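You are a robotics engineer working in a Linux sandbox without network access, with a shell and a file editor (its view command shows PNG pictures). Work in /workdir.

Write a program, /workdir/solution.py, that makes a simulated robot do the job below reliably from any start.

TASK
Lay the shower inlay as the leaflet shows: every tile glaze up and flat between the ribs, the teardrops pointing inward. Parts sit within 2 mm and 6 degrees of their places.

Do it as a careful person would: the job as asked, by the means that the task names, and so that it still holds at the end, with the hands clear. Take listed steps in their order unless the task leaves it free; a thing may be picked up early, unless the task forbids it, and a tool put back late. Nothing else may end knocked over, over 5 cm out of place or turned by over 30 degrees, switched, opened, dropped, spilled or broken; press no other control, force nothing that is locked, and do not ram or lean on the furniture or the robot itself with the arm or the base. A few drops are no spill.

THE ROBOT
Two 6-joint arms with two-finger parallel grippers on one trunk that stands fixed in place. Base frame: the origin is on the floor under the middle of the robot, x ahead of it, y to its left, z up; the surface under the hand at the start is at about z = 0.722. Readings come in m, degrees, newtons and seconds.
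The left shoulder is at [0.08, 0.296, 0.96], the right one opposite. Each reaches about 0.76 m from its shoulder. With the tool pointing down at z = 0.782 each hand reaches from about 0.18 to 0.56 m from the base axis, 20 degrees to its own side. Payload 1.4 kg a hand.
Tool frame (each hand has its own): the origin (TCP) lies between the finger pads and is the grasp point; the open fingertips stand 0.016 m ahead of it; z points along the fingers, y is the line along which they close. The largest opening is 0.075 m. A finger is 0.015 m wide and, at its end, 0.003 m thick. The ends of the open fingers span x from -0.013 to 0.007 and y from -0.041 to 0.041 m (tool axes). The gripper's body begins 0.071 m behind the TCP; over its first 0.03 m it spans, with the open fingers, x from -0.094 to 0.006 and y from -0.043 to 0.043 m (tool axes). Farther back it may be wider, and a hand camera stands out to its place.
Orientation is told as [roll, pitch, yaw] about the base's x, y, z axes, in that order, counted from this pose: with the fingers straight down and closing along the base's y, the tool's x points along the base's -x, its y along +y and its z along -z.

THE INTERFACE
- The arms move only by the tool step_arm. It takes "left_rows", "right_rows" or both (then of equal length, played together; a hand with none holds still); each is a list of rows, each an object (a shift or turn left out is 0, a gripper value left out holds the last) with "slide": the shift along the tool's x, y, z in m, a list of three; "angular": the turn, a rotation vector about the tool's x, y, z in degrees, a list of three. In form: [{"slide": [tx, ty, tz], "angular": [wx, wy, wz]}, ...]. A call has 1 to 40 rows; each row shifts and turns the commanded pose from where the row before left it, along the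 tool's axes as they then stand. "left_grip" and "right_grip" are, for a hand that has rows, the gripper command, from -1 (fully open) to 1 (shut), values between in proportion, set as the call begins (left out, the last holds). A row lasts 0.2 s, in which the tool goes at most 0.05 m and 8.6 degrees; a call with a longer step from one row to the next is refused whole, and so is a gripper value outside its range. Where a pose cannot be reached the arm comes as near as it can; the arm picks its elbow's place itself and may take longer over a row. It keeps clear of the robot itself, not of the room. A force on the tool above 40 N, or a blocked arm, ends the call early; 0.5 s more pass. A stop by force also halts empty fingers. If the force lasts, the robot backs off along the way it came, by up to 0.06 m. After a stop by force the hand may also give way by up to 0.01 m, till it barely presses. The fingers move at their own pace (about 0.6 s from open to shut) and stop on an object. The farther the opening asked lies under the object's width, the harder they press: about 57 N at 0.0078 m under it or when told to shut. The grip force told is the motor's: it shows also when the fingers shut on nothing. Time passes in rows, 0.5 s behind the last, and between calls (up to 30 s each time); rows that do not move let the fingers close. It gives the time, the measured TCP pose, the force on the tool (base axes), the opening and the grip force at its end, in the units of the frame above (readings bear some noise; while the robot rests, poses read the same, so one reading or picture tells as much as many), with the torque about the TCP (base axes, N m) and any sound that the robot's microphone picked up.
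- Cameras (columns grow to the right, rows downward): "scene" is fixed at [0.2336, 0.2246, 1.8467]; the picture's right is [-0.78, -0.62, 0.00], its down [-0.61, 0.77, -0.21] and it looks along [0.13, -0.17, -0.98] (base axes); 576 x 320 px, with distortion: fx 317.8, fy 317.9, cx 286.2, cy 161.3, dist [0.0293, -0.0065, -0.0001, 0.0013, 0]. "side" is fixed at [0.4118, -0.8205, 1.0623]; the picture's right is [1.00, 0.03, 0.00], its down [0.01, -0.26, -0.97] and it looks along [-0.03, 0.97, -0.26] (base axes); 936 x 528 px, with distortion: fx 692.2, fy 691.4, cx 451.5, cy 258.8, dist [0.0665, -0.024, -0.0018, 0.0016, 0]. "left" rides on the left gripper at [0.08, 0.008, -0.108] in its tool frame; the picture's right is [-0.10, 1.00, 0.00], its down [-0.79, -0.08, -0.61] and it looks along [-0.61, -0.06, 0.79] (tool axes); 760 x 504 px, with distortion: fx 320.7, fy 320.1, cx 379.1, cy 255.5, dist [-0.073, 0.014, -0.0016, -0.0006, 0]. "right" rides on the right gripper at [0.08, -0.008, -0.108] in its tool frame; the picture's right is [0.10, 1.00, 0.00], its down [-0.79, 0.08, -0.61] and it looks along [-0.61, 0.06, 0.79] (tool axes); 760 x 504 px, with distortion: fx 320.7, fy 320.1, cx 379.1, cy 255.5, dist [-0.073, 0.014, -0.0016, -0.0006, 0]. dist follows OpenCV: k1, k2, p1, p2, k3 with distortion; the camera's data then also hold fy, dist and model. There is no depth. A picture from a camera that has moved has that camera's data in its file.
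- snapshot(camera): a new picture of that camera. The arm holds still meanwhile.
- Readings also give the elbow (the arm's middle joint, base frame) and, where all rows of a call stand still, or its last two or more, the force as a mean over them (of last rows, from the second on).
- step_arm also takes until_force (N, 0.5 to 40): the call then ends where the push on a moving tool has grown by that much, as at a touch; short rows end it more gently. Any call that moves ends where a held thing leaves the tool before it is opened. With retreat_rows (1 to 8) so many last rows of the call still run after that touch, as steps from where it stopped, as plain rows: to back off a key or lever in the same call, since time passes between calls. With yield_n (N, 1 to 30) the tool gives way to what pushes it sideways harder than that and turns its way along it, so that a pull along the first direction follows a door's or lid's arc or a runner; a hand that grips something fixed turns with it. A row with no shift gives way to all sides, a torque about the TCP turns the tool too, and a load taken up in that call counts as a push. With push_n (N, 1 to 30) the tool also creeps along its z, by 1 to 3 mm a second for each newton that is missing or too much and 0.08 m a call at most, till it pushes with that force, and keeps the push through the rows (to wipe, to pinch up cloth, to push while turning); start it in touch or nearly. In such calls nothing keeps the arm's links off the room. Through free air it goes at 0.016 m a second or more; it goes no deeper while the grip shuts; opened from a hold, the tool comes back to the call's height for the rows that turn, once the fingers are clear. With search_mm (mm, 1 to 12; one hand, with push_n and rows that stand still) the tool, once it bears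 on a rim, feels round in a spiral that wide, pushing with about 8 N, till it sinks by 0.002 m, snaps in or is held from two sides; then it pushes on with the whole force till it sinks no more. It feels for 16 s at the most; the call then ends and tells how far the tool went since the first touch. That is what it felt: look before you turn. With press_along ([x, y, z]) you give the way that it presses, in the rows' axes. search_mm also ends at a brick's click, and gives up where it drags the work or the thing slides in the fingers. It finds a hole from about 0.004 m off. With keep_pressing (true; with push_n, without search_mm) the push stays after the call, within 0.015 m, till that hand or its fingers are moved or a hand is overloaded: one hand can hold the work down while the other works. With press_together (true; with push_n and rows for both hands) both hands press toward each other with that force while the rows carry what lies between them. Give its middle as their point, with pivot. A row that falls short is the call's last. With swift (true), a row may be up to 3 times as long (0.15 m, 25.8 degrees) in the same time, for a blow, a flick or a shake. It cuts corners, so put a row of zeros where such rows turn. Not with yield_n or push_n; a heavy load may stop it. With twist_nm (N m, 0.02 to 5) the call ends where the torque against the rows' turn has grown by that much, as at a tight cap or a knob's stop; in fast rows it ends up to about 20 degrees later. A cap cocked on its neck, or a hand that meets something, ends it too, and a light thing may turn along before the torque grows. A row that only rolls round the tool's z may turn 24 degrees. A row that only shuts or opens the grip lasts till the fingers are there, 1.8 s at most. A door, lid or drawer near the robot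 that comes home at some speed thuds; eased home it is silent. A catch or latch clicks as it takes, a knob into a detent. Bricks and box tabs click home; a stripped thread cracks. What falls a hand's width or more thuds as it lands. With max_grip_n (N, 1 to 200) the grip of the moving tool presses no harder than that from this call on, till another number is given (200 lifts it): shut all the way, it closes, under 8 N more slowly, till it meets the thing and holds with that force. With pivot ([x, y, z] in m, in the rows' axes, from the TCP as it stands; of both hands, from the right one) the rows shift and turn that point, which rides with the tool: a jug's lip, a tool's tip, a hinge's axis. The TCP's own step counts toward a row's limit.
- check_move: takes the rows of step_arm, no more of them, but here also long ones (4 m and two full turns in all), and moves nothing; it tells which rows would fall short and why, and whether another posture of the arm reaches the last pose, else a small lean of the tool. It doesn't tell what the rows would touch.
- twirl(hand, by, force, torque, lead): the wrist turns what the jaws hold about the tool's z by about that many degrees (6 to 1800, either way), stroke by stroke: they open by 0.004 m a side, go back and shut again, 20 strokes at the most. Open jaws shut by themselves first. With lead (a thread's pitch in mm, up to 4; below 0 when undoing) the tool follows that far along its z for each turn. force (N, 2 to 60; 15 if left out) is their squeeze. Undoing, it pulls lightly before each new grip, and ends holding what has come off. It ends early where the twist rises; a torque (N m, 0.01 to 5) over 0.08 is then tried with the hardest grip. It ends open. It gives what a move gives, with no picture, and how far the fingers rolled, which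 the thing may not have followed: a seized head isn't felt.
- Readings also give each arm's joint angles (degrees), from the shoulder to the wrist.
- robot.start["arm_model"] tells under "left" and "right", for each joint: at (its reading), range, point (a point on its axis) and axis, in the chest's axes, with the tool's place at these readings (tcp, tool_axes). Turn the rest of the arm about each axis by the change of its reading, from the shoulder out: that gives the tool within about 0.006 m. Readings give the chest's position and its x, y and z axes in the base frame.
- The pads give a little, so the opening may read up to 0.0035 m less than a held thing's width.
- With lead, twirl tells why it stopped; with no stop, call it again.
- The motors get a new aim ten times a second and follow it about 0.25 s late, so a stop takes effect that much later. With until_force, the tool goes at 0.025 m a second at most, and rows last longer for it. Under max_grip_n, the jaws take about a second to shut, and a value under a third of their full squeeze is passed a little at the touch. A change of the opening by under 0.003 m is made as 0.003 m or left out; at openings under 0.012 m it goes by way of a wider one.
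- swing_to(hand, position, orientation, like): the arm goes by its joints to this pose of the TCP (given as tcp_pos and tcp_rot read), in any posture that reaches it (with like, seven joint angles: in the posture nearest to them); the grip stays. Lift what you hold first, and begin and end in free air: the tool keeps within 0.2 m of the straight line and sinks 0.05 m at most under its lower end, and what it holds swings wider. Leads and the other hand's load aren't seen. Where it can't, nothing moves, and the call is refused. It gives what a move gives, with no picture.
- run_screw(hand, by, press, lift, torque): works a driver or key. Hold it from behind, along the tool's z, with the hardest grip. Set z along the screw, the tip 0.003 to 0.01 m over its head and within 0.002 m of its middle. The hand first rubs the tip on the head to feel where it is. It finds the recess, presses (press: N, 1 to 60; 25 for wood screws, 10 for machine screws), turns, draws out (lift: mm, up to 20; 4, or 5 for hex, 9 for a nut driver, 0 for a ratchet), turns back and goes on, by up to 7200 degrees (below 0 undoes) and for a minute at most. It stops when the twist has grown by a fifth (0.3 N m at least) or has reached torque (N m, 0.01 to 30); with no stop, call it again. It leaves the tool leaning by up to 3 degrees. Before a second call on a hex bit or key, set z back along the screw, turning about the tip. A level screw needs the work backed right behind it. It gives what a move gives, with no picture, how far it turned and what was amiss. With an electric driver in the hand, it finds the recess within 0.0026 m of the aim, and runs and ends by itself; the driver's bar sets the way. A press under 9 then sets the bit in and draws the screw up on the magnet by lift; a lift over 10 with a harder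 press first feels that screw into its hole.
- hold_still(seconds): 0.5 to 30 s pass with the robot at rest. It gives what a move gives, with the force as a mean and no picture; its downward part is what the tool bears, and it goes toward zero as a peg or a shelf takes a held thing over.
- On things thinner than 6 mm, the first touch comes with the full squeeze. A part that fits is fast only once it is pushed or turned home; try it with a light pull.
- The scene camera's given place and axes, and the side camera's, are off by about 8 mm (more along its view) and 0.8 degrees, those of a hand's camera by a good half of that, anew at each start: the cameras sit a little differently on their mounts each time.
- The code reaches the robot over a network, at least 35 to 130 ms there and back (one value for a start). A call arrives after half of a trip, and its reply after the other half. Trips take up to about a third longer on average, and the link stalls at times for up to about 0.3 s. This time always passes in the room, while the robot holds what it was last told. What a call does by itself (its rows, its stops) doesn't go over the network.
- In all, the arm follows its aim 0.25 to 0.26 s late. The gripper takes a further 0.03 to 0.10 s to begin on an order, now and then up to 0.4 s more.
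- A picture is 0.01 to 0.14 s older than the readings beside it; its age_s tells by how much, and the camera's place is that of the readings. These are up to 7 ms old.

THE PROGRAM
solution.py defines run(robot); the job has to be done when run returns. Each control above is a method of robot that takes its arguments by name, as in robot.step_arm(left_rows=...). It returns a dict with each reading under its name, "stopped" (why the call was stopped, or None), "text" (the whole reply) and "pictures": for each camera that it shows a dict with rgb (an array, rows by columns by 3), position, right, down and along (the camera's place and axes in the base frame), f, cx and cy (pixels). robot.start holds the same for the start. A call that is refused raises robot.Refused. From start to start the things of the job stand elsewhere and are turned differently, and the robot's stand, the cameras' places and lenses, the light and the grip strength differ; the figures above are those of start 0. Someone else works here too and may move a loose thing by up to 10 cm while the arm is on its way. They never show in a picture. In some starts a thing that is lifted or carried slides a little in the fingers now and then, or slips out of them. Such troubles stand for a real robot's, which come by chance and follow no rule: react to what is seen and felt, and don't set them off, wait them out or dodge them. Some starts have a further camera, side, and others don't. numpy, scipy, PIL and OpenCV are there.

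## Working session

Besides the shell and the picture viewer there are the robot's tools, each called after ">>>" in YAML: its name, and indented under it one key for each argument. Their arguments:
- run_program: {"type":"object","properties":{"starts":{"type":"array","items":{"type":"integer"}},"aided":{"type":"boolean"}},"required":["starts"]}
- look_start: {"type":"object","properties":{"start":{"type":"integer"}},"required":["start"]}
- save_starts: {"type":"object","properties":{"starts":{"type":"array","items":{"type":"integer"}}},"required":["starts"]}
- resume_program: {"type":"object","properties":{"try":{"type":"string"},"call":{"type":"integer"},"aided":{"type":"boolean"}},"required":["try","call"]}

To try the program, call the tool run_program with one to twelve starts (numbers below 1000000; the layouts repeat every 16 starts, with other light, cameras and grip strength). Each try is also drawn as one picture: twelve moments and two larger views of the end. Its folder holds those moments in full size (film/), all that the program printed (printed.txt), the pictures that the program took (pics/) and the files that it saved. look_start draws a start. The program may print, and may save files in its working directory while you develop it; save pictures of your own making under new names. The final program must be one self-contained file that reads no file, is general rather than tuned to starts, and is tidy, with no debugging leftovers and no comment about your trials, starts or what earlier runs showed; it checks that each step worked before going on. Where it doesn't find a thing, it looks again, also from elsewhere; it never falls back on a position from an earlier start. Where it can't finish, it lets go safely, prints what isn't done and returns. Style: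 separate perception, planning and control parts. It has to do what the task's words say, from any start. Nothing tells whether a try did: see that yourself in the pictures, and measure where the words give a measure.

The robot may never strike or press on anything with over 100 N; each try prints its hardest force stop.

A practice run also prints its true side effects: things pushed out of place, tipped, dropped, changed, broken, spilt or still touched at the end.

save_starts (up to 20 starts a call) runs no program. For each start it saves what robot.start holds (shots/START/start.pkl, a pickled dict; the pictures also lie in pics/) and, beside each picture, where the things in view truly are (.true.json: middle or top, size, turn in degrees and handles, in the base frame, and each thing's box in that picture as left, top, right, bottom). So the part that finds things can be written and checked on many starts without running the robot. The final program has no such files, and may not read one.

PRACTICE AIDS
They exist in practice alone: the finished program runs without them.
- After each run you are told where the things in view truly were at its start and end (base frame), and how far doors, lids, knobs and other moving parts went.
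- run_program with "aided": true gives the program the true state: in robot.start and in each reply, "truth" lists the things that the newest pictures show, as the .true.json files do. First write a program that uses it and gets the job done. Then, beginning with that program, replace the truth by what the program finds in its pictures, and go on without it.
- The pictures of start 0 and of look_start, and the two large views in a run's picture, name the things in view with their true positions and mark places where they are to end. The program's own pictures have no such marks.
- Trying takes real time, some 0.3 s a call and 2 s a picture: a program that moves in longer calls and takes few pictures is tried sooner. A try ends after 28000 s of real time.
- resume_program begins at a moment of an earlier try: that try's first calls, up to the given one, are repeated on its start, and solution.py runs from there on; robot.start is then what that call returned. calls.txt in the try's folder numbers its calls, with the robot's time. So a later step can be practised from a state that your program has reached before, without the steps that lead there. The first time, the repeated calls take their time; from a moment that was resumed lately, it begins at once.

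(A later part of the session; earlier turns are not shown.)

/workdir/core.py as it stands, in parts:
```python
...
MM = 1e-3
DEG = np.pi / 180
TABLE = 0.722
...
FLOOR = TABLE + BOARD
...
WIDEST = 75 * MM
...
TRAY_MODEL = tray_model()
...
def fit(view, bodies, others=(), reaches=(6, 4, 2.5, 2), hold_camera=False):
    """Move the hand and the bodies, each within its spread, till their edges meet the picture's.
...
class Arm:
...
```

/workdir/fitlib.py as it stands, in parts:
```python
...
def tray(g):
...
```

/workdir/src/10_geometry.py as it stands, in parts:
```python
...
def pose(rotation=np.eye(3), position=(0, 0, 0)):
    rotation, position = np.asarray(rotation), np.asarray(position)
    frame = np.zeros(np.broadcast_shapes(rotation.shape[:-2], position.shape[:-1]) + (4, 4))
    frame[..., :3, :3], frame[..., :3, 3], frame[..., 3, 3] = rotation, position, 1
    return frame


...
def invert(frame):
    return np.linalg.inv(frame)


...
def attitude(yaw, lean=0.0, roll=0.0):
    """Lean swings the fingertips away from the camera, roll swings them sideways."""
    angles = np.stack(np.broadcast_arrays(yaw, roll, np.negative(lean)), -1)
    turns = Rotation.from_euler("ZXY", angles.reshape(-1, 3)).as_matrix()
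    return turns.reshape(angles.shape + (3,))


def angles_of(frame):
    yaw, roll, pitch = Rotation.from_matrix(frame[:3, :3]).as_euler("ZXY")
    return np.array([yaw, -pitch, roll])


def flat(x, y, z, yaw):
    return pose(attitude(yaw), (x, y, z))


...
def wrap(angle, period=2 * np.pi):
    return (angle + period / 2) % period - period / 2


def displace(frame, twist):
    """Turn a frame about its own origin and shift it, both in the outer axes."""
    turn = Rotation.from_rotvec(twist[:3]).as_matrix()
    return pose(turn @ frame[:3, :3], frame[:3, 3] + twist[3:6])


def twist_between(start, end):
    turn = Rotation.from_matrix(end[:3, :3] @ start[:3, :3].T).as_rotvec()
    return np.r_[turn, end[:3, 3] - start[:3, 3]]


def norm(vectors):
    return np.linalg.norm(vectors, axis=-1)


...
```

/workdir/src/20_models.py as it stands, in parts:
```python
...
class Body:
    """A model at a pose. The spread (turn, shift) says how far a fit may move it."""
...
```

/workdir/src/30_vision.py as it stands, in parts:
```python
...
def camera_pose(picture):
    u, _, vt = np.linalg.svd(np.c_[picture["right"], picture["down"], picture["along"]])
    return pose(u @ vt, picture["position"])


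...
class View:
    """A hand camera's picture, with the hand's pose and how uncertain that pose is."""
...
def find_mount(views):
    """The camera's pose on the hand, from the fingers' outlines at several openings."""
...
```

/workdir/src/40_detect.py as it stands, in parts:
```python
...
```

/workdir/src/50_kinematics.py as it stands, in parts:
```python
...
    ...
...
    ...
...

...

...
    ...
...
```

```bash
            slope = pixel_gradient(view, seen, normals)
            jacobian = np.c_[np.cross(seen - frame[:3, 3], slope), slope]
            weighted = jacobian.T * 4 * clarity / (1 + (2 * miss / reach) ** 2)
            normal += weighted @ jacobian
            pull += weighted @ miss
            hits.append(clarity * (np.abs(miss) < 0.8))
        state += np.linalg.solve(normal, pull)
    return invert(displace(nominal, state)), np.mean(hits)


E
cat > 40_detect.py <<'E'
# ======================================================================================
# Perception: finding things
# ======================================================================================

class TopView:
    """A view redrawn as seen from above on a level plane; rows run along x, columns along y."""

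    def __init__(self, view, height, step, radius=0.42):
        camera = view.camera()
        above = camera[2, 3] - height
        radius = min(radius, 2.6 * above)
        self.step, self.corner = step, camera[:2, 3] - radius
        line = np.arange(0, 2 * radius, step, dtype=np.float32) - np.float32(radius)
        x, y = np.meshgrid(line, line, indexing="ij")
        sight = np.stack([x, y, np.full_like(x, -above)], -1) @ camera[:3, :3].astype(np.float32)
        pixels = view.project(sight)
        self.valid = view.is_free(pixels) & (sight[..., 2] > 0.02) & (np.hypot(x, y) < radius)
        self.rgb = pick_pixels(cv2.GaussianBlur(view.rgb, (0, 0), 0.8), pixels).astype(np.float32)

    def point(self, cell):
        return self.corner + np.asarray(cell) * self.step

    def cell(self, point):
        return (np.asarray(point)[..., :2] - self.corner) / self.step


def disc(diameter):
    return cv2.getStructuringElement(cv2.MORPH_ELLIPSE, (diameter, diameter))


def tray_stencil(yaw, scale, step):
    half, fine = int(0.17 / step), 4
    image = np.zeros(((2 * half + 1) * fine,) * 2, np.float32)
    for solid in TRAY_MODEL.solids:
        if solid.edges:
            cells = (solid.corners @ attitude(yaw).T)[:, 1::-1] * scale / step + half + 0.5
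            cv2.fillConvexPoly(image, cv2.convexHull((cells * fine).astype(np.int32)), 1.0)
    image = cv2.resize(image, None, fx=1 / fine, fy=1 / fine, interpolation=cv2.INTER_AREA)
    image = cv2.GaussianBlur(image, (0, 0), 1.0)
    return unit((image - image.mean()).ravel()).reshape(image.shape)


def guess_trays(view):
    """Likely poses of the tray, from the thin coloured lines of its ribs and rim."""
    top = TopView(view, FLOOR + RIDGE, MM)
    tones = top.rgb @ OPPONENT.T
    lines = cv2.morphologyEx(norm(tones[..., 1:]), cv2.MORPH_TOPHAT, disc(11))
    lines = np.minimum(lines, 30) * cv2.erode(top.valid.astype(np.uint8), disc(7))
    lines = cv2.resize(lines, None, fx=0.5, fy=0.5, interpolation=cv2.INTER_AREA)
    margin = int(0.17 / (2 * MM))
    lines = np.pad(cv2.GaussianBlur(lines, (0, 0), 1.0), margin)
    eye, guesses = view.camera()[:3, 3], []
    for yaw, scale in itertools.product(np.arange(-90, 90, 4.5) * DEG, (0.94, 1, 1.06)):
        match = cv2.matchTemplate(lines, tray_stencil(yaw, scale, 2 * MM), cv2.TM_CCORR)
        cell = np.array(np.unravel_index(match.argmax(), match.shape))
        middle = eye + (np.r_[top.point(2 * cell + 0.5), FLOOR] - eye) / scale
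        guesses.append((match.max(), flat(*middle, yaw)))
    return [where for _, where in sorted(guesses, key=lambda guess: -guess[0])[:4]]


E
cat > 50_kinematics.py <<'E'
# ======================================================================================
# Planning: the arm's kinematics and its errors
# ======================================================================================

HAND_IN_TOOL = pose(np.diag([-1.0, 1, -1]), (5 * MM, 0, 15.9 * MM))


class Arm:
    """Closed-form kinematics of one arm, for the hand's poses as the robot reads them."""

    LOW = np.array([-140, -80, 10, -86, -80, -116]) * DEG
    HIGH = np.array([140, 112, 150, 86, 80, 116]) * DEG
    BEND = 13.76 * DEG

    def __init__(self, start, side):
        model = start["arm_model"][side]
        points, axes = np.array(model["point"]), np.array(model["tool_axes"])
        self.base = points[0] * [1, 1, 0] + start["chest position"]
        self.offset = norm((points[1] - points[0])[:2])
        wrist = points[6] + axes[2] * ((points[5] - points[6]) @ axes[2])
        self.links = norm(np.diff([points[1], points[3], points[4], wrist], axis=0))
        self.wrist = apply(invert(HAND_IN_TOOL), axes @ (wrist - model["tcp"]))

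    def joints(self, hands):
        """Heading, shoulder, elbow, and the wrist's pitch, sway and roll."""
        upper, fore, last = self.links
        turn = hands[..., :3, :3]
        wrist = hands[..., :3, 3] + turn @ self.wrist - self.base
        heading = np.arctan2(wrist[..., 1], wrist[..., 0])
        turn = attitude(-heading) @ turn
        pitch = np.arctan2(-turn[..., 0, 2], -turn[..., 2, 2]) % (2 * np.pi)
        out = norm(wrist[..., :2]) - self.offset - last * np.sin(pitch)
        up = wrist[..., 2] - last * np.cos(pitch)
        cosine = (out ** 2 + up ** 2 - upper ** 2 - fore ** 2) / (2 * upper * fore)
        elbow = np.arccos(np.clip(cosine, -1, 1))
        shoulder = np.arctan2(out, up) - np.arctan2(fore * np.sin(elbow), upper + fore * np.cos(elbow))
        level = np.cos(pitch)[..., None] * turn[..., 0, :] - np.sin(pitch)[..., None] * turn[..., 2, :]
        return np.stack([heading, shoulder, elbow, pitch - shoulder - elbow - self.BEND,
                         np.arcsin(np.clip(-turn[..., 1, 2], -1, 1)),
                         np.arctan2(level[..., 1], -level[..., 0])], -1)

    def margin(self, hands):
        """How far the tightest joint is from its limit; below zero the pose is out of reach."""
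        joints = self.joints(hands)
        return np.minimum(joints - self.LOW, self.HIGH - joints).min(-1)

    def error_basis(self, hands):
        """How each error of the arm twists the hand, and each error's usual size.

        The errors are the base's and the hand's misplacement and, for each joint, an offset,
        a sag under gravity, a wave over its turn and its play. The last twelve are short-lived.
        """
        joints = self.joints(hands)
        heading, shoulder, elbow, pitch = np.moveaxis(joints[..., :4], -1, 0)
        tip, turn = hands[..., :3, 3], hands[..., :3, :3]
        facing = attitude(heading)
        out, side, up = np.moveaxis(facing, -1, 0)

        def along(angle):
            return out * np.sin(angle)[..., None] + up * np.cos(angle)[..., None]

        def hinge(axis, point):
            return np.concatenate([axis, np.cross(axis, tip - point)], -1)

        def slide(axis):
            return np.concatenate([0 * axis, axis], -1)

        last = shoulder + elbow + pitch + self.BEND
        points = [self.base + 0 * tip, self.base + self.offset * out]
        for length, angle in zip(self.links, (shoulder, shoulder + elbow, last)):
            points.append(points[-1] + length * along(angle))
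        points.append(points[-1])
        axes = [up, side, side, side, along(last + np.pi / 2), turn[..., 2]]
        hinges = [hinge(axis, point) for axis, point in zip(axes, points)]
        masses = [(1.3, (points[1] + points[2]) / 2), (1.0, (points[2] + points[3]) / 2),
                  (0.85, (points[3] + points[4]) / 2), (0.7, tip + turn @ [0.035, 0, 0.105])]
        world = [axis + 0 * tip for axis in np.eye(3)]
        columns = [(hinge(axis, self.base), size) for axis, size in zip(world, (0.008, 0.008, 0.03))]
        columns += [(slide(axis), size) for axis, size in zip(world, (0.02, 0.02, 0.004))]
        for axis in np.moveaxis(turn, -1, 0):
            columns += [(hinge(axis, tip), 0.006), (slide(axis), 0.0015)]
        for k, (twist, size) in enumerate(zip(hinges, (0.02, 0.02, 0.02, 0.045, 0.035, 0.035))):
            columns += [(twist, size)] + [(twist * wave(joints[..., k, None]), 0.008)
                                          for wave in (np.sin, np.cos)]
            if 0 < k < 5:
                load = sum(9.8 * mass * np.cross(centre - points[k], axes[k])[..., 2]
                           for mass, centre in masses[k - 1:])
                columns.append((twist * load[..., None], 0.003 if k < 3 else 0.01))
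        columns += zip(hinges, np.array([0.1, 0.04, 0.05, 0.08, 0.08, 0.12]) * DEG)
        columns += [(hinge(axis, tip), 0.1 * DEG) for axis in world]
        columns += [(slide(axis), 0.45 * MM) for axis in world]
        return np.stack([twist for twist, _ in columns], -1), np.array([size for _, size in columns])


class Calibration:
    """A Kalman filter that learns where the hand truly is for a pose that the robot reads."""

    def __init__(self, arm, reading):
        self.arm, self.reading = arm, reading
        self.sizes = arm.error_basis(reading)[1]
        self.errors = np.zeros(len(self.sizes))
        self.covariance = np.diag(self.sizes ** 2)

    def moved(self, reading):
        travel = np.abs(self.arm.joints(reading) - self.arm.joints(self.reading))
        distance = norm(twist_between(self.reading, reading) * [0.15, 0.15, 0.15, 1, 1, 1])
        kept = np.ones(len(self.errors))
        kept[-12:-6] = np.exp(-travel / (0.6 * DEG) - distance / 0.05)
        kept[-6:] = 0.97 * np.exp(-distance / 0.08)
        self.errors *= kept
        self.covariance = self.covariance * np.outer(kept, kept) + np.diag((1 - kept ** 2) * self.sizes ** 2)
        self.reading = reading

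    def _twists(self, readings):
        return self.arm.error_basis(readings)[0] @ self.errors

    def true(self, reading):
        return displace(reading, self._twists(reading))

    def uncertainty(self):
        basis = self.arm.error_basis(self.reading)[0]
        return basis @ self.covariance @ basis.T

    def to_read(self, hands):
        """The poses to ask for so that the hand truly comes to these."""
        readings = hands
        for _ in range(3):
            twists = self._twists(readings)
            back = Rotation.from_rotvec(-twists[..., :3].reshape(-1, 3)).as_matrix()
            readings = pose(back.reshape(hands.shape[:-2] + (3, 3)) @ hands[..., :3, :3],
                            hands[..., :3, 3] - twists[..., 3:])
        return readings

    def learn(self, view):
        """Take in a view's fitted pose, whose fit began from this filter's forecast."""
        basis = self.arm.error_basis(self.reading)[0]
        forecast = basis @ self.covariance @ basis.T
        gain = self.covariance @ basis.T @ np.linalg.inv(forecast)
        self.errors += gain @ (twist_between(self.reading, view.hand) - basis @ self.errors)
        self.covariance -= gain @ (forecast - view.covariance) @ gain.T
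        self.covariance = (self.covariance + self.covariance.T) / 2


E
cd /workdir && cat > build.py <<'E'
import glob,sys
parts=sorted(glob.glob('/workdir/src/[0-9]*.py'))
code=''.join(open(p).read() for p in parts).rstrip()+'\n'
open('/workdir/core.py','w').write(code)
for extra in sys.argv[1:]:
    if extra!='final': code+='\n\n'+open(extra).read()
if len(sys.argv)>1: open('/workdir/solution.py','w').write(code)
E
python build.py && cat > u1.py <<'E'
from core import *
import pickle,time
np.set_printoptions(suppress=True,linewidth=170,precision=2)
S0=pickle.load(open('shots/0/start.pkl','rb'))
def rd(r,side): return pose(Rotation.from_euler('xyz',r[side+'_tcp_rot'],degrees=True).as_matrix()@np.diag([-1.,1,-1]),r[side+'_tcp_pos'])@HAND_IN_TOOL
u=np.r_[[57.3]*3,[1e3]*3]
for st in (1,5,12,29):
  L=pickle.load(open(f'runs/006_start{st}/log.pkl','rb'));tray=None
  for side in('left','right'):
    arm=Arm(S0,side);G=[e for e in L if e[0]=='grip' and e[1]==side];e=G[-1]
    nom=invert(rd(e[3],side))@camera_pose(e[2]);t=time.time()
    mount,sc=find_mount([View(e[2],np.eye(4),None,nom,e[3][side+'_gripper_width']) for e in (G[0],G[3])])
    print(st,side,'mount',twist_between(nom,mount)*u,round(sc,2),round(time.time()-t,2),arm.joints(rd(e[3],side))/DEG,e[3][side+'_joint angles'])
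    cal=None
    for e in L:
        if e[0]!='view' or e[1]!=side or e[3][side+'_joint angles'][3]<22: continue
        r=camera_pose(e[2])@invert(nom);t=time.time()
        first=cal is None
        if first: cal=Calibration(arm,r)
        cal.moved(r);v=View(e[2],cal.true(r),cal.uncertainty(),mount,.075);h0=v.hand
        if first:
            g=guess_trays(v)[0]
            if tray is None: tray=Body(TRAY_MODEL,flat(*g[:2,3],FLOOR,angles_of(g)[0]))
            v.hand=tray.pose@invert(g)@v.hand;cv=v.covariance;fit(v,[tray],reaches=(12,10,8,6,4,2.5));v.covariance=cv
        fit(v,[tray],reaches=(3,2) if first else (12,8,6,4,2.5,2));cal.learn(v)
        if st in(1,29): print('  ',round(tray.score,2),tray.seen,twist_between(h0,v.hand)*u,round(time.time()-t,2))
E
OMP_NUM_THREADS=1 python u1.py
```

```text
1 left mount [-0.06 -0.06  0.27  1.3  -5.22  3.94] 0.98 0.26 [21.22 38.62 72.69 45.17  1.7   8.66] [-21.3, 38.6, 0.0, 86.5, 45.1, 91.6, 8.6]
   0.89 1243 [ -2.22  -3.02   1.94 -11.32   6.06  -2.02] 0.86
   0.86 1591 [ 0.01  0.09  0.03 -1.22  1.17 -0.99] 0.09
   0.95 1961 [-0.11 -0.08 -0.07 -0.1  -0.06  0.39] 0.1
   0.8 1472 [-0.   -0.08  0.35 -0.09  2.09 -1.5 ] 0.08
   0.83 1398 [ 0.3   0.02 -0.06 -0.91  0.7  -0.41] 0.07
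   0.9 1376 [ 0.01  0.07 -0.03 -0.74  0.04 -0.67] 0.08
   0.92 1960 [ 0.   -0.08  0.02  0.25 -0.36 -0.06] 0.1
   0.93 1798 [ 0.07  0.1   0.05  0.2  -0.08 -0.67] 0.1
   0.96 1457 [-0.15  0.21  0.14  1.01  1.05  0.25] 0.09
   0.96 1645 [ 0.13 -0.11  0.03  0.57  1.06  0.32] 0.1
   0.8 549 [-0.24 -0.15 -0.14  0.76 -2.    0.48] 0.05
   0.95 481 [-0.09 -0.02  0.14  0.51  0.77  0.14] 0.05
   1.0 95 [-0.22 -0.09 -0.23  0.65 -2.85  0.72] 0.03
   0.94 1803 [-0.06 -0.02 -0.17  0.   -0.97  0.59] 0.1
1 right mount [-0.14  0.01 -0.67 -3.42 -1.12  2.2 ] 0.98 0.23 [-21.4   38.35  73.67  44.32  -1.46  -8.86] [-21.4, 38.3, 0.0, 87.5, 44.3, 91.5, 8.8]
   0.8 1087 [ -0.67   1.69  -3.92 -10.44   8.46  -1.26] 0.81
   0.89 1077 [ 0.    0.02  0.01 -0.02 -0.97 -0.28] 0.07
   0.91 1486 [-0.07  0.02  0.08 -0.04  0.14 -0.77] 0.08
   0.82 933 [-0.07  0.05 -0.2   0.49 -1.72 -0.65] 0.06
   0.8 1563 [-0.05  0.05 -0.05 -1.07 -0.74 -0.88] 0.09
   0.82 1909 [ 0.   -0.03 -0.13 -0.54 -0.72 -0.36] 0.1
   0.92 1785 [ 0.3   0.21  0.24 -1.41  1.99  0.04] 0.09
   0.87 1924 [-0.13 -0.06 -0.16  1.33 -1.02 -0.09] 0.1
   0.8 837 [ 0.02  0.02  0.03 -0.42  0.58  0.11] 0.06
   0.87 674 [-0.18  0.44  0.07 -0.82 -1.48 -1.43] 0.05
   0.94 272 [ 0.51  0.02  0.04 -0.06  0.42  0.54] 0.04
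   0.89 1813 [ 0.08 -0.08  0.11 -0.17  0.59  0.5 ] 0.09
5 left mount [ -0.02   0.3    0.04  11.81  -0.72 -12.99] 0.95 0.22 [21.79 38.18 73.49 44.57  1.39  8.38] [-21.8, 38.1, 0.0, 87.3, 44.5, 91.4, 8.4]
5 right mount [  0.33   0.37  -0.24 -10.24  -1.99   4.42] 1.0 0.22 [-21.32  37.85  74.25  44.07  -1.63  -8.54] [-21.3, 37.8, 0.0, 88.1, 44.1, 91.6, 8.5]
12 left mount [ 0.31 -0.25  0.75 -7.74  4.71  9.28] 0.99 0.2 [21.14 37.99 73.93 44.41  1.35  8.82] [-21.1, 38.0, 0.0, 87.7, 44.4, 91.4, 8.8]
12 right mount [ 0.18  0.19 -0.1   4.19  4.32  0.59] 1.0 0.16 [-21.53  38.79  73.34  44.19  -1.32  -8.64] [-21.5, 38.7, 0.0, 87.2, 44.2, 91.4, 8.6]
29 left mount [-0.25 -0.12  0.31  9.15  3.38 -4.54] 0.97 0.19 [21.44 38.15 73.97 43.83  0.86  9.11] [-21.5, 38.1, 0.0, 87.8, 43.8, 90.9, 9.1]
   0.88 1260 [ 0.48 -4.72 -0.79 -7.26 -2.73 -2.23] 0.76
   0.91 1412 [ 0.08  0.01  0.02 -0.79  0.53 -0.32] 0.07
   0.91 1926 [-0.04 -0.05  0.01 -0.2   1.62 -0.29] 0.09
   0.83 1322 [-0.12 -0.24  0.26  1.44  1.82 -1.13] 0.07
   0.85 1479 [ 0.29  0.06 -0.01 -0.81  1.01 -0.55] 0.08
   0.82 1663 [ 0.14  0.13 -0.02 -1.05  0.49 -0.6 ] 0.09
   0.1 1420 [ 0.09  0.52 -0.91 -1.08  2.01  3.  ] 0.08
   0.97 1468 [-0.39 -0.39  0.7   2.41 -0.8  -1.2 ] 0.08
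   0.81 557 [-0.14 -0.13 -0.21  0.3  -1.98  1.21] 0.05
   0.93 486 [-0.07  0.01  0.18  0.47  2.06 -0.49] 0.05
   1.0 130 [-0.13  0.11 -0.2  -0.51 -2.07 -0.19] 0.03
   0.89 1841 [-0.15 -0.02  0.05 -0.68 -1.76 -0.09] 0.09
29 right mount [ 0.12 -0.43  0.13  2.48  2.83 -5.96] 0.93 0.15 [-21.38  38.3   73.45  44.49  -1.49  -8.98] [-21.4, 38.3, 0.0, 87.3, 44.5, 91.4, 8.9]
   0.8 1279 [-2.13 -0.54 -0.07 -6.46  2.77 -0.76] 0.79
   0.86 1517 [ 0.02 -0.05  0.03 -0.19  0.52  0.22] 0.07
   0.87 1998 [ 0.04 -0.17  0.04 -0.24 -0.24 -0.39] 0.09
   0.73 1508 [ 0.03 -0.03 -0.23  1.7  -2.15 -1.4 ] 0.08
   0.81 1870 [-0.05 -0.12 -0.08  0.03 -1.06 -0.26] 0.08
   0.74 2045 [-0.09 -0.02  0.01 -0.42 -0.79 -0.33] 0.09
   0.89 1783 [ 0.02  0.24  0.19 -1.32  1.3  -0.02] 0.09
   0.86 1481 [-0.15  0.1  -0.2   0.76 -1.23 -0.79] 0.08
   0.8 771 [ 0.03  0.14  0.07 -0.88  0.67 -0.2 ] 0.05
   0.74 678 [ 0.08  0.03  0.03  0.03 -0.83  0.69] 0.05
   0.84 329 [ 0.43  0.1   0.04 -0.35  0.77 -0.36] 0.04
   0.89 1853 [ 0.13  0.02  0.12 -0.69  1.   -0.06] 0.09
```

```bash
cd /workdir/src && cat > 70_hand.py <<'E'
# ======================================================================================
# Control: one hand
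# ======================================================================================

class Hand:
    """Moves a hand to true poses, works its fingers and takes its pictures."""

    def __init__(self, robot, side):
        self.robot, self.side = robot, side
        self.sign = 1 if side == "left" else -1
        self.arm = Arm(robot.start, side)
        self.reply = robot.start
        self.aim = self.reading()
        self.calibration = Calibration(self.arm, self.aim)
        self.nominal_mount = invert(self.aim) @ camera_pose(robot.start["pictures"][side])
        self.mount = self.nominal_mount

    def _read(self, name):
        return self.reply[f"{self.side}_{name}"]

    def reading(self):
        turn = Rotation.from_euler("xyz", self._read("tcp_rot"), degrees=True).as_matrix()
        return pose(turn @ HAND_IN_TOOL[:3, :3], self._read("tcp_pos")) @ HAND_IN_TOOL

    def opening(self):
        return self._read("gripper_width")

    def force(self):
        return np.array(self._read("force"))

    def where(self):
        return self.calibration.true(self.calibration.reading)

    def margin(self, hands):
        return self.arm.margin(self.calibration.to_read(hands))

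    def _play(self, aims, **options):
        """Run the commanded pose through these poses; False if the call ended early."""
        for first in range(0, len(aims), 40):
            chain = np.array([self.aim, *aims[first:first + 40]]) @ invert(HAND_IN_TOOL)
            rows = [{"slide": step[:3, 3].tolist(),
                     "angular": Rotation.from_matrix(step[:3, :3]).as_rotvec(degrees=True).tolist()}
                    for step in invert(chain[:-1]) @ chain[1:]]
            self.reply = self.robot.step_arm(**{self.side + "_rows": rows}, **options)
            self.calibration.moved(self.reading())
            if self.reply["stopped"] or "out of reach" in self.reply["text"]:
                self.aim = self.reading()
                return False
            self.aim = chain[-1] @ HAND_IN_TOOL
        return True

    def move(self, *waypoints, pace=0.035, **options):
        """Go through true poses, at most pace metres a row."""
        legs = zip((self.where(), *waypoints), waypoints)
        path = self.calibration.to_read(np.concatenate([route(self, *leg, pace) for leg in legs]))
        lag = twist_between(self.calibration.reading, self.aim)
        fade = np.minimum(np.arange(1, len(path) + 1) / 2, 1)
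        aims = [displace(aim, lag * (1 - part)) for aim, part in zip(path, fade)]
        return self._play(aims + aims[-1:], **options)

    def adjust(self, twist, rest=0, **options):
        """Add a small twist to the commanded pose, which keeps what the joints lag behind it."""
        rows = int(max(norm(twist[3:]) / (4 * MM), norm(twist[:3]) / (2 * DEG))) + 1
        aims = [displace(self.aim, twist * (k + 1) / rows) for k in range(rows)]
        return self._play(aims + aims[-1:] * rest, **options)

    def set_opening(self, opening, **options):
        grip = float(np.clip(1 - 2 * opening / WIDEST, -1, 1))
        return self._play([self.aim], **{self.side + "_grip": grip}, **options)

    def view(self):
        picture = self.robot.snapshot(camera=self.side)["pictures"][self.side]
        self.calibration.moved(camera_pose(picture) @ invert(self.nominal_mount))
        return View(picture, self.where(), self.calibration.uncertainty(), self.mount, self.opening())


E
cat > 60_paths.py <<'E'
# ======================================================================================
# Planning: ways and viewpoints
# ======================================================================================

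def polar(hand, where):
    """A pose as heading, distance and height of the fingertips, and yaw, lean and roll."""
    out = where[:2, 3] - hand.arm.base[:2]
    heading = np.arctan2(out[1], out[0])
    yaw, lean, roll = angles_of(where)
    return np.array([heading, norm(out), where[2, 3], wrap(yaw - heading), lean, roll])


def from_polar(hand, values):
    heading, distance, height, yaw, lean, roll = np.moveaxis(np.asarray(values), -1, 0)
    x, y = hand.arm.base[:2]
    position = np.stack([x + distance * np.cos(heading), y + distance * np.sin(heading), height], -1)
    return pose(attitude(heading + yaw, lean, roll), position)


def route(hand, start, end, pace):
    """Poses from start to end round the shoulder, drawn in where the arm would not reach."""
    first, last = polar(hand, start), polar(hand, end)
    change = np.abs(last - first)
    turn = norm([abs(last[0] + last[3] - first[0] - first[3]), *change[4:]])
    length = norm([change[0] * max(first[1], last[1]), *change[1:3]])
    count = int(1.5 * max(length / pace, turn / (7.5 * DEG))) + 2
    time = np.arange(1, count + 1)[:, None] / count
    part = time * time * (3 - 2 * time)
    least = min(hand.margin(start), hand.margin(end), 4 * DEG) - 0.5 * DEG
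    paths = []
    for inward in np.array([0, 10, 20, 35, 55, 80]) * MM:
        bow = np.sin(np.pi * part) * [0, -min(inward, length + 0.1 * turn), 0, 0, 0, 0]
        paths.append(from_polar(hand, first + part * (last - first) + bow))
        if hand.margin(paths[-1]).min() >= least:
            return paths[-1]
    return paths[0]


def viewpoint(hand, point, distance, yaw, lean=0.0):
    """A pose within reach, near this yaw and lean, that shows the point clear of the fingers."""
    options = np.array(list(itertools.product(
        np.arange(-180, 180, 15), np.arange(-20, 41, 10), np.arange(-30, 31, 10)))) * DEG
    turns = attitude(yaw + options[:, 0], *options[:, 1:].T)
    gaze = np.array([np.sin(15 * DEG), 0, -np.cos(15 * DEG)])
    hands = pose(turns, point - turns @ (hand.mount[:3, 3] + distance * gaze))
    slant = np.arccos(-(turns @ gaze)[:, 2])
    cost = slant + 0.25 * np.abs(options[:, 0]) + 0.8 * np.abs(options[:, 1] - lean)
    cost += 30 * np.maximum(8 * DEG - hand.margin(hands), 0)
    cost += 100 * np.maximum(TABLE + 0.05 - hands[:, 2, 3], 0)
    cost += 100 * np.maximum(-trunk_clearance(hands), 0)
    return hands[cost.argmin()]


def trunk_clearance(hands):
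    """How far the camera and the fingertips stay in front of the robot's trunk."""
    camera = hands[..., :3, 3] + hands[..., :3, :3] @ [-0.075, 0, 0.125]
    return np.minimum(camera[..., 0] - 0.17, hands[..., 0, 3] - 0.17)


E
cd /workdir && cat > dev_survey.py <<'E'
import pickle,time
LOG=[]
np.set_printoptions(suppress=True,linewidth=170,precision=2)
U=np.r_[[57.3]*3,[1e3]*3]
def keep(tag,h,v,**kw):
    LOG.append(dict(tag=tag,side=h.side,rgb=v.rgb,hand=v.hand,cov=v.covariance,mount=v.mount,opening=v.opening,**kw))
def run(robot):
    out=open('log.txt','w')
    def P(*a): print(*a,file=out,flush=True)
    H=[Hand(robot,s) for s in('left','right')];tray=None
    def go(h,T,**k):
        ok=h.move(T,**k);P(h.side,'move',ok,'lag',twist_between(h.aim,h.reading())*U,'margin',round(h.margin(T)/DEG,1),h.reply['t'],h.reply['stopped'])
        if not ok: P(h.reply['text'][:400])
    park=lambda h: flat(.33,h.sign*.44,.90,h.sign*.3)
    for h in H: go(h,park(h))
    for h in H:
        V=[]
        for w in(.075,.028):
            h.set_opening(w);V.append(h.view());P('open',h.opening(),'lag',twist_between(h.aim,h.reading())*U)
        h.mount,sc=find_mount(V);P(h.side,'mount',twist_between(h.nominal_mount,h.mount)*U,sc)
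        h.set_opening(.0)
    for h in H:
        sg=h.sign
        go(h,viewpoint(h,[.44,.05,FLOOR] if tray is None else tray.pose[:3,3],.30,-sg*60*DEG));v=h.view();cv=v.covariance;h0=v.hand;res=[]
        for g in guess_trays(v):
            t=tray or Body(TRAY_MODEL,flat(*g[:2,3],FLOOR,angles_of(g)[0]))
            g=g@pose(attitude(np.pi*round((angles_of(t.pose)[0]-angles_of(g)[0])/np.pi)))
            v.hand=t.pose@invert(g)@h0;v.covariance=cv;fit(v,[t],reaches=(12,10,8,6,4,2.5));res.append((t.score,t,v.hand))
        sc,tray,v.hand=max(res,key=lambda r:r[0]);v.covariance=cv;fit(v,[tray],reaches=(3,2));h.calibration.learn(v);P('tray',[round(r[0],2) for r in res],tray.pose[:3,3]*1e3,twist_between(h0,v.hand)*U)
        keep('first',h,v,tray=tray.pose)
        for d,yaw,lean in((.2,-100,0),(.2,0,15)):
            go(h,viewpoint(h,tray.pose[:3,3],d,sg*yaw*DEG,lean*DEG));v=h.view();h0=v.hand;fit(v,[tray],reaches=(12,8,6,4,2.5,2));h.calibration.learn(v);P('  cal',round(tray.score,2),tray.seen,twist_between(h0,v.hand)*U);keep('cal',h,v,tray=tray.pose)
        c=tray.pose[:3,3]
        for dx,dy,yaw in((.2,.1,-30),(.05,.2,-90),(.05,.36,-90),(.2,.3,0),(-.05,.25,-90)):
            go(h,viewpoint(h,[c[0]+dx,c[1]+sg*dy,TABLE],.32,sg*yaw*DEG,-10*DEG));v=h.view();h0=v.hand;cv=v.covariance;fit(v,[tray],reaches=(6,4,2.5,2))
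            P('  survey',round(tray.score,2),tray.seen,twist_between(h0,v.hand)*U)
            if tray.score>.5: h.calibration.learn(v)
            else: v.hand,v.covariance=h0,cv
            keep('survey',h,v,tray=tray.pose)
        go(h,park(h))
    h=H[0]
    if abs(tray.pose[1,3]-.14)<.02:
      for y in(.3,.1):
        for yaw in(0,-45,-90):
          for z in(.73,.76,.80):
            r=[]
            for x in np.arange(.13,.30,.02):
                a,b,c=[T@invert(HAND_IN_TOOL) for T in(h.aim,flat(.35,y,z,yaw*DEG),flat(x,y,z,yaw*DEG))]
                rows=[{'slide':s[:3,3].tolist(),'angular':Rotation.from_matrix(s[:3,:3]).as_rotvec(degrees=True).tolist()} for s in(invert(a)@b,invert(b)@c)]
                t=robot.check_move(left_rows=rows)['text'];r.append((round(x,2),round(h.arm.margin(flat(x,y,z,yaw*DEG))/DEG),t[:160]))
                if 'short' not in t: break
            P(y,yaw,z,r[-2:])
    pickle.dump(dict(log=LOG,truth=robot.start.get('truth')),open('log.pkl','wb'))
E
python build.py dev_survey.py
```

```text
(no output)
```

>>> run_program:
  starts: [0,5,6,7,10,13]
  aided: true

```text
start 0: the program ran to its end; ended at 94 s after 135 calls; force stops 0; side effects: none; picture: runs/007_start0/film.png
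truly, at the start (base frame, m): teardrop tile middle [0.288, -0.143, 0.727], turned 15.0 degrees; white octagon tile middle [0.486, -0.044, 0.727], turned -91.0 degrees; white octagon tile middle [0.385, 0.423, 0.727], turned -92.0 degrees; teardrop tile middle [0.299, 0.321, 0.727], turned 90.0 degrees; white octagon tile middle [0.295, -0.026, 0.727], turned -79.0 degrees; red octagon tile middle [0.565, -0.144, 0.727], turned -90.0 degrees; red octagon tile middle [0.261, 0.401, 0.727], turned -104.0 degrees; white octagon tile middle [0.408, -0.059, 0.727], turned -89.0 degrees; teardrop tile middle [0.612, 0.214, 0.727], turned -149.0 degrees; white octagon tile middle [0.498, 0.342, 0.727], turned -88.0 degrees; white octagon tile middle [0.461, 0.421, 0.727], turned -79.0 degrees; teardrop tile middle [0.411, -0.144, 0.727], turned -172.0 degrees; black dot tile middle [0.349, -0.244, 0.727], turned -110.0 degrees; yellow dot tile middle [0.373, 0.536, 0.727], turned -71.0 degrees; black dot tile middle [0.279, -0.239, 0.727], turned -84.0 degrees; black dot tile middle [0.366, 0.481, 0.727], turned -65.0 degrees
truly, at the end (base frame, m): teardrop tile middle [0.288, -0.143, 0.727], turned 15.0 degrees; white octagon tile middle [0.486, -0.044, 0.727], turned -91.0 degrees; white octagon tile middle [0.385, 0.423, 0.727], turned -92.0 degrees; teardrop tile middle [0.299, 0.321, 0.727], turned 90.0 degrees; white octagon tile middle [0.295, -0.026, 0.727], turned -79.0 degrees; red octagon tile middle [0.565, -0.144, 0.727], turned -90.0 degrees; red octagon tile middle [0.261, 0.401, 0.727], turned -104.0 degrees; white octagon tile middle [0.408, -0.059, 0.727], turned -89.0 degrees; teardrop tile middle [0.612, 0.214, 0.727], turned -149.0 degrees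; white octagon tile middle [0.498, 0.342, 0.727], turned -88.0 degrees; white octagon tile middle [0.461, 0.421, 0.727], turned -79.0 degrees; teardrop tile middle [0.411, -0.144, 0.727], turned -172.0 degrees; black dot tile middle [0.349, -0.244, 0.727], turned -110.0 degrees; yellow dot tile middle [0.373, 0.536, 0.727], turned -71.0 degrees; black dot tile middle [0.279, -0.239, 0.727], turned -84.0 degrees; black dot tile middle [0.366, 0.481, 0.727], turned -65.0 degrees

start 5: the program ran to its end; ended at 84 s after 46 calls; force stops 0; side effects: none; picture: runs/007_start5/film.png
truly, at the start (base frame, m): teardrop tile middle [0.331, -0.307, 0.727], turned -155.0 degrees; white octagon tile middle [0.559, -0.183, 0.727], turned -100.0 degrees; white octagon tile middle [0.434, 0.263, 0.727], turned -83.0 degrees; teardrop tile middle [0.343, 0.17, 0.727], turned 107.0 degrees; white octagon tile middle [0.317, -0.178, 0.727], turned -87.0 degrees; red octagon tile middle [0.552, -0.31, 0.727], turned -111.0 degrees; red octagon tile middle [0.331, 0.272, 0.727], turned -78.0 degrees; white octagon tile middle [0.474, -0.187, 0.727], turned -68.0 degrees; teardrop tile middle [0.532, 0.183, 0.727], turned 169.0 degrees; white octagon tile middle [0.425, 0.185, 0.727], turned -101.0 degrees; white octagon tile middle [0.552, 0.268, 0.727], turned -95.0 degrees; teardrop tile middle [0.438, -0.275, 0.727], turned -76.0 degrees; black dot tile middle [0.44, -0.347, 0.727], turned -62.0 degrees; yellow dot tile middle [0.443, 0.374, 0.727], turned 150.0 degrees; black dot tile middle [0.411, -0.394, 0.727], turned -99.0 degrees; black dot tile middle [0.495, 0.37, 0.727], turned -27.0 degrees
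truly, at the end (base frame, m): teardrop tile middle [0.331, -0.307, 0.727], turned -155.0 degrees; white octagon tile middle [0.559, -0.183, 0.727], turned -100.0 degrees; white octagon tile middle [0.434, 0.263, 0.727], turned -83.0 degrees; teardrop tile middle [0.343, 0.17, 0.727], turned 107.0 degrees; white octagon tile middle [0.317, -0.178, 0.727], turned -87.0 degrees; red octagon tile middle [0.552, -0.31, 0.727], turned -111.0 degrees; red octagon tile middle [0.331, 0.272, 0.727], turned -78.0 degrees; white octagon tile middle [0.474, -0.187, 0.727], turned -68.0 degrees; teardrop tile middle [0.532, 0.183, 0.727], turned 169.0 degrees; white octagon tile middle [0.425, 0.185, 0.727], turned -101.0 degrees; white octagon tile middle [0.552, 0.268, 0.727], turned -95.0 degrees; teardrop tile middle [0.438, -0.275, 0.727], turned -76.0 degrees; black dot tile middle [0.44, -0.347, 0.727], turned -62.0 degrees; yellow dot tile middle [0.443, 0.374, 0.727], turned 150.0 degrees; black dot tile middle [0.411, -0.394, 0.727], turned -99.0 degrees; black dot tile middle [0.495, 0.37, 0.727], turned -27.0 degrees

start 6: the program ran to its end; ended at 95 s after 135 calls; force stops 4, the hardest at 40 N; side effects: none; picture: runs/007_start6/film.png
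truly, at the start (base frame, m): teardrop tile middle [0.413, -0.135, 0.727], turned 167.0 degrees; white octagon tile middle [0.621, -0.064, 0.727], turned -86.0 degrees; white octagon tile middle [0.501, 0.435, 0.727], turned -98.0 degrees; teardrop tile middle [0.397, 0.332, 0.727], turned -53.0 degrees; white octagon tile middle [0.395, -0.043, 0.727], turned -100.0 degrees; red octagon tile middle [0.569, -0.155, 0.727], turned -100.0 degrees; red octagon tile middle [0.396, 0.417, 0.727], turned -79.0 degrees; white octagon tile middle [0.518, -0.062, 0.727], turned -106.0 degrees; teardrop tile middle [0.581, 0.345, 0.727], turned -172.0 degrees; white octagon tile middle [0.498, 0.307, 0.727], turned -94.0 degrees; white octagon tile middle [0.669, 0.38, 0.727], turned -80.0 degrees; teardrop tile middle [0.491, -0.165, 0.727], turned -96.0 degrees; black dot tile middle [0.512, -0.226, 0.727], turned -79.0 degrees; yellow dot tile middle [0.416, 0.481, 0.727], turned -89.0 degrees; black dot tile middle [0.371, -0.232, 0.727], turned -120.0 degrees; black dot tile middle [0.585, 0.531, 0.727], turned -81.0 degrees
truly, at the end (base frame, m): teardrop tile middle [0.413, -0.135, 0.727], turned 167.0 degrees; white octagon tile middle [0.621, -0.064, 0.727], turned -86.0 degrees; white octagon tile middle [0.501, 0.435, 0.727], turned -98.0 degrees; teardrop tile middle [0.397, 0.332, 0.727], turned -53.0 degrees; white octagon tile middle [0.395, -0.043, 0.727], turned -100.0 degrees; red octagon tile middle [0.569, -0.155, 0.727], turned -100.0 degrees; red octagon tile middle [0.396, 0.417, 0.727], turned -79.0 degrees; white octagon tile middle [0.518, -0.062, 0.727], turned -106.0 degrees; teardrop tile middle [0.581, 0.345, 0.727], turned -172.0 degrees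; white octagon tile middle [0.498, 0.307, 0.727], turned -94.0 degrees; white octagon tile middle [0.669, 0.38, 0.727], turned -80.0 degrees; teardrop tile middle [0.491, -0.165, 0.727], turned -96.0 degrees; black dot tile middle [0.512, -0.226, 0.727], turned -79.0 degrees; yellow dot tile middle [0.416, 0.481, 0.727], turned -89.0 degrees; black dot tile middle [0.371, -0.232, 0.727], turned -120.0 degrees; black dot tile middle [0.585, 0.531, 0.727], turned -81.0 degrees

start 7: the program ran to its end; ended at 86 s after 46 calls; force stops 0; side effects: none; picture: runs/007_start7/film.png
truly, at the start (base frame, m): teardrop tile middle [0.35, -0.211, 0.727], turned -162.0 degrees; white octagon tile middle [0.538, -0.085, 0.727], turned 134.0 degrees; white octagon tile middle [0.449, 0.388, 0.727], turned 45.0 degrees; teardrop tile middle [0.341, 0.274, 0.727], turned 105.0 degrees; white octagon tile middle [0.35, -0.092, 0.727], turned -66.0 degrees; red octagon tile middle [0.636, -0.138, 0.727], turned -126.0 degrees; red octagon tile middle [0.324, 0.392, 0.727], turned -78.0 degrees; white octagon tile middle [0.443, -0.081, 0.727], turned -79.0 degrees; teardrop tile middle [0.535, 0.267, 0.727], turned -116.0 degrees; white octagon tile middle [0.441, 0.282, 0.727], turned -82.0 degrees; white octagon tile middle [0.56, 0.392, 0.727], turned 30.0 degrees; teardrop tile middle [0.458, -0.199, 0.727], turned -93.0 degrees; black dot tile middle [0.551, -0.302, 0.727], turned -83.0 degrees; yellow dot tile middle [0.522, 0.496, 0.727], turned -57.0 degrees; black dot tile middle [0.399, -0.289, 0.727], turned -102.0 degrees; black dot tile middle [0.455, 0.487, 0.727], turned -115.0 degrees
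truly, at the end (base frame, m): teardrop tile middle [0.35, -0.211, 0.727], turned -162.0 degrees; white octagon tile middle [0.538, -0.085, 0.727], turned 134.0 degrees; white octagon tile middle [0.449, 0.388, 0.727], turned 45.0 degrees; teardrop tile middle [0.341, 0.274, 0.727], turned 105.0 degrees; white octagon tile middle [0.35, -0.092, 0.727], turned -66.0 degrees; red octagon tile middle [0.636, -0.138, 0.727], turned -126.0 degrees; red octagon tile middle [0.324, 0.392, 0.727], turned -78.0 degrees; white octagon tile middle [0.443, -0.081, 0.727], turned -79.0 degrees; teardrop tile middle [0.535, 0.267, 0.727], turned -116.0 degrees; white octagon tile middle [0.441, 0.282, 0.727], turned -82.0 degrees; white octagon tile middle [0.56, 0.392, 0.727], turned 30.0 degrees; teardrop tile middle [0.458, -0.199, 0.727], turned -93.0 degrees; black dot tile middle [0.551, -0.302, 0.727], turned -83.0 degrees; yellow dot tile middle [0.522, 0.496, 0.727], turned -57.0 degrees; black dot tile middle [0.399, -0.289, 0.727], turned -102.0 degrees; black dot tile middle [0.455, 0.487, 0.727], turned -115.0 degrees

start 10: the program ran to its end; ended at 93 s after 46 calls; force stops 0; side effects: none; picture: runs/007_start10/film.png
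truly, at the start (base frame, m): teardrop tile middle [0.279, -0.264, 0.727], turned 177.0 degrees; white octagon tile middle [0.495, -0.123, 0.727], turned -85.0 degrees; white octagon tile middle [0.393, 0.333, 0.727], turned 114.0 degrees; teardrop tile middle [0.293, 0.241, 0.727], turned 119.0 degrees; white octagon tile middle [0.33, -0.135, 0.727], turned -106.0 degrees; red octagon tile middle [0.504, -0.227, 0.727], turned -105.0 degrees; red octagon tile middle [0.3, 0.325, 0.727], turned -101.0 degrees; white octagon tile middle [0.41, -0.179, 0.727], turned 96.0 degrees; teardrop tile middle [0.527, 0.229, 0.727], turned -169.0 degrees; white octagon tile middle [0.43, 0.248, 0.727], turned -98.0 degrees; white octagon tile middle [0.517, 0.332, 0.727], turned -92.0 degrees; teardrop tile middle [0.368, -0.263, 0.727], turned 160.0 degrees; black dot tile middle [0.377, -0.341, 0.727], turned -84.0 degrees; yellow dot tile middle [0.399, 0.44, 0.727], turned -79.0 degrees; black dot tile middle [0.276, -0.206, 0.727], turned -129.0 degrees; black dot tile middle [0.53, 0.394, 0.727], turned -118.0 degrees
truly, at the end (base frame, m): teardrop tile middle [0.279, -0.264, 0.727], turned 177.0 degrees; white octagon tile middle [0.495, -0.123, 0.727], turned -85.0 degrees; white octagon tile middle [0.393, 0.333, 0.727], turned 114.0 degrees; teardrop tile middle [0.293, 0.241, 0.727], turned 119.0 degrees; white octagon tile middle [0.33, -0.135, 0.727], turned -106.0 degrees; red octagon tile middle [0.504, -0.227, 0.727], turned -105.0 degrees; red octagon tile middle [0.3, 0.325, 0.727], turned -101.0 degrees; white octagon tile middle [0.41, -0.179, 0.727], turned 96.0 degrees; teardrop tile middle [0.527, 0.229, 0.727], turned -169.0 degrees; white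 octagon tile middle [0.43, 0.248, 0.727], turned -98.0 degrees; white octagon tile middle [0.517, 0.332, 0.727], turned -92.0 degrees; teardrop tile middle [0.368, -0.263, 0.727], turned 160.0 degrees; black dot tile middle [0.377, -0.341, 0.727], turned -84.0 degrees; yellow dot tile middle [0.399, 0.44, 0.727], turned -79.0 degrees; black dot tile middle [0.276, -0.206, 0.727], turned -129.0 degrees; black dot tile middle [0.53, 0.394, 0.727], turned -118.0 degrees

start 13: the program ran to its end; ended at 88 s after 46 calls; force stops 0; side effects: none; picture: runs/007_start13/film.png
truly, at the start (base frame, m): teardrop tile middle [0.403, -0.315, 0.727], turned -166.0 degrees; white octagon tile middle [0.604, -0.211, 0.727], turned -85.0 degrees; white octagon tile middle [0.492, 0.261, 0.727], turned -92.0 degrees; teardrop tile middle [0.38, 0.166, 0.727], turned -79.0 degrees; white octagon tile middle [0.364, -0.175, 0.727], turned -87.0 degrees; red octagon tile middle [0.59, -0.326, 0.727], turned -88.0 degrees; red octagon tile middle [0.366, 0.292, 0.727], turned -172.0 degrees; white octagon tile middle [0.513, -0.218, 0.727], turned -71.0 degrees; teardrop tile middle [0.597, 0.156, 0.727], turned 171.0 degrees; white octagon tile middle [0.513, 0.16, 0.727], turned -85.0 degrees; white octagon tile middle [0.583, 0.265, 0.727], turned -132.0 degrees; teardrop tile middle [0.506, -0.305, 0.727], turned -151.0 degrees; black dot tile middle [0.47, -0.38, 0.727], turned -96.0 degrees; yellow dot tile middle [0.427, 0.299, 0.727], turned -64.0 degrees; black dot tile middle [0.365, -0.409, 0.727], turned -175.0 degrees; black dot tile middle [0.48, 0.364, 0.727], turned -133.0 degrees
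truly, at the end (base frame, m): teardrop tile middle [0.403, -0.315, 0.727], turned -166.0 degrees; white octagon tile middle [0.604, -0.211, 0.727], turned -85.0 degrees; white octagon tile middle [0.492, 0.261, 0.727], turned -92.0 degrees; teardrop tile middle [0.38, 0.166, 0.727], turned -79.0 degrees; white octagon tile middle [0.364, -0.175, 0.727], turned -87.0 degrees; red octagon tile middle [0.59, -0.326, 0.727], turned -88.0 degrees; red octagon tile middle [0.366, 0.292, 0.727], turned -172.0 degrees; white octagon tile middle [0.513, -0.218, 0.727], turned -71.0 degrees; teardrop tile middle [0.597, 0.156, 0.727], turned 171.0 degrees; white octagon tile middle [0.513, 0.16, 0.727], turned -85.0 degrees; white octagon tile middle [0.583, 0.265, 0.727], turned -132.0 degrees; teardrop tile middle [0.506, -0.305, 0.727], turned -151.0 degrees; black dot tile middle [0.47, -0.38, 0.727], turned -96.0 degrees; yellow dot tile middle [0.427, 0.299, 0.727], turned -64.0 degrees; black dot tile middle [0.365, -0.409, 0.727], turned -175.0 degrees; black dot tile middle [0.48, 0.364, 0.727], turned -133.0 degrees
```

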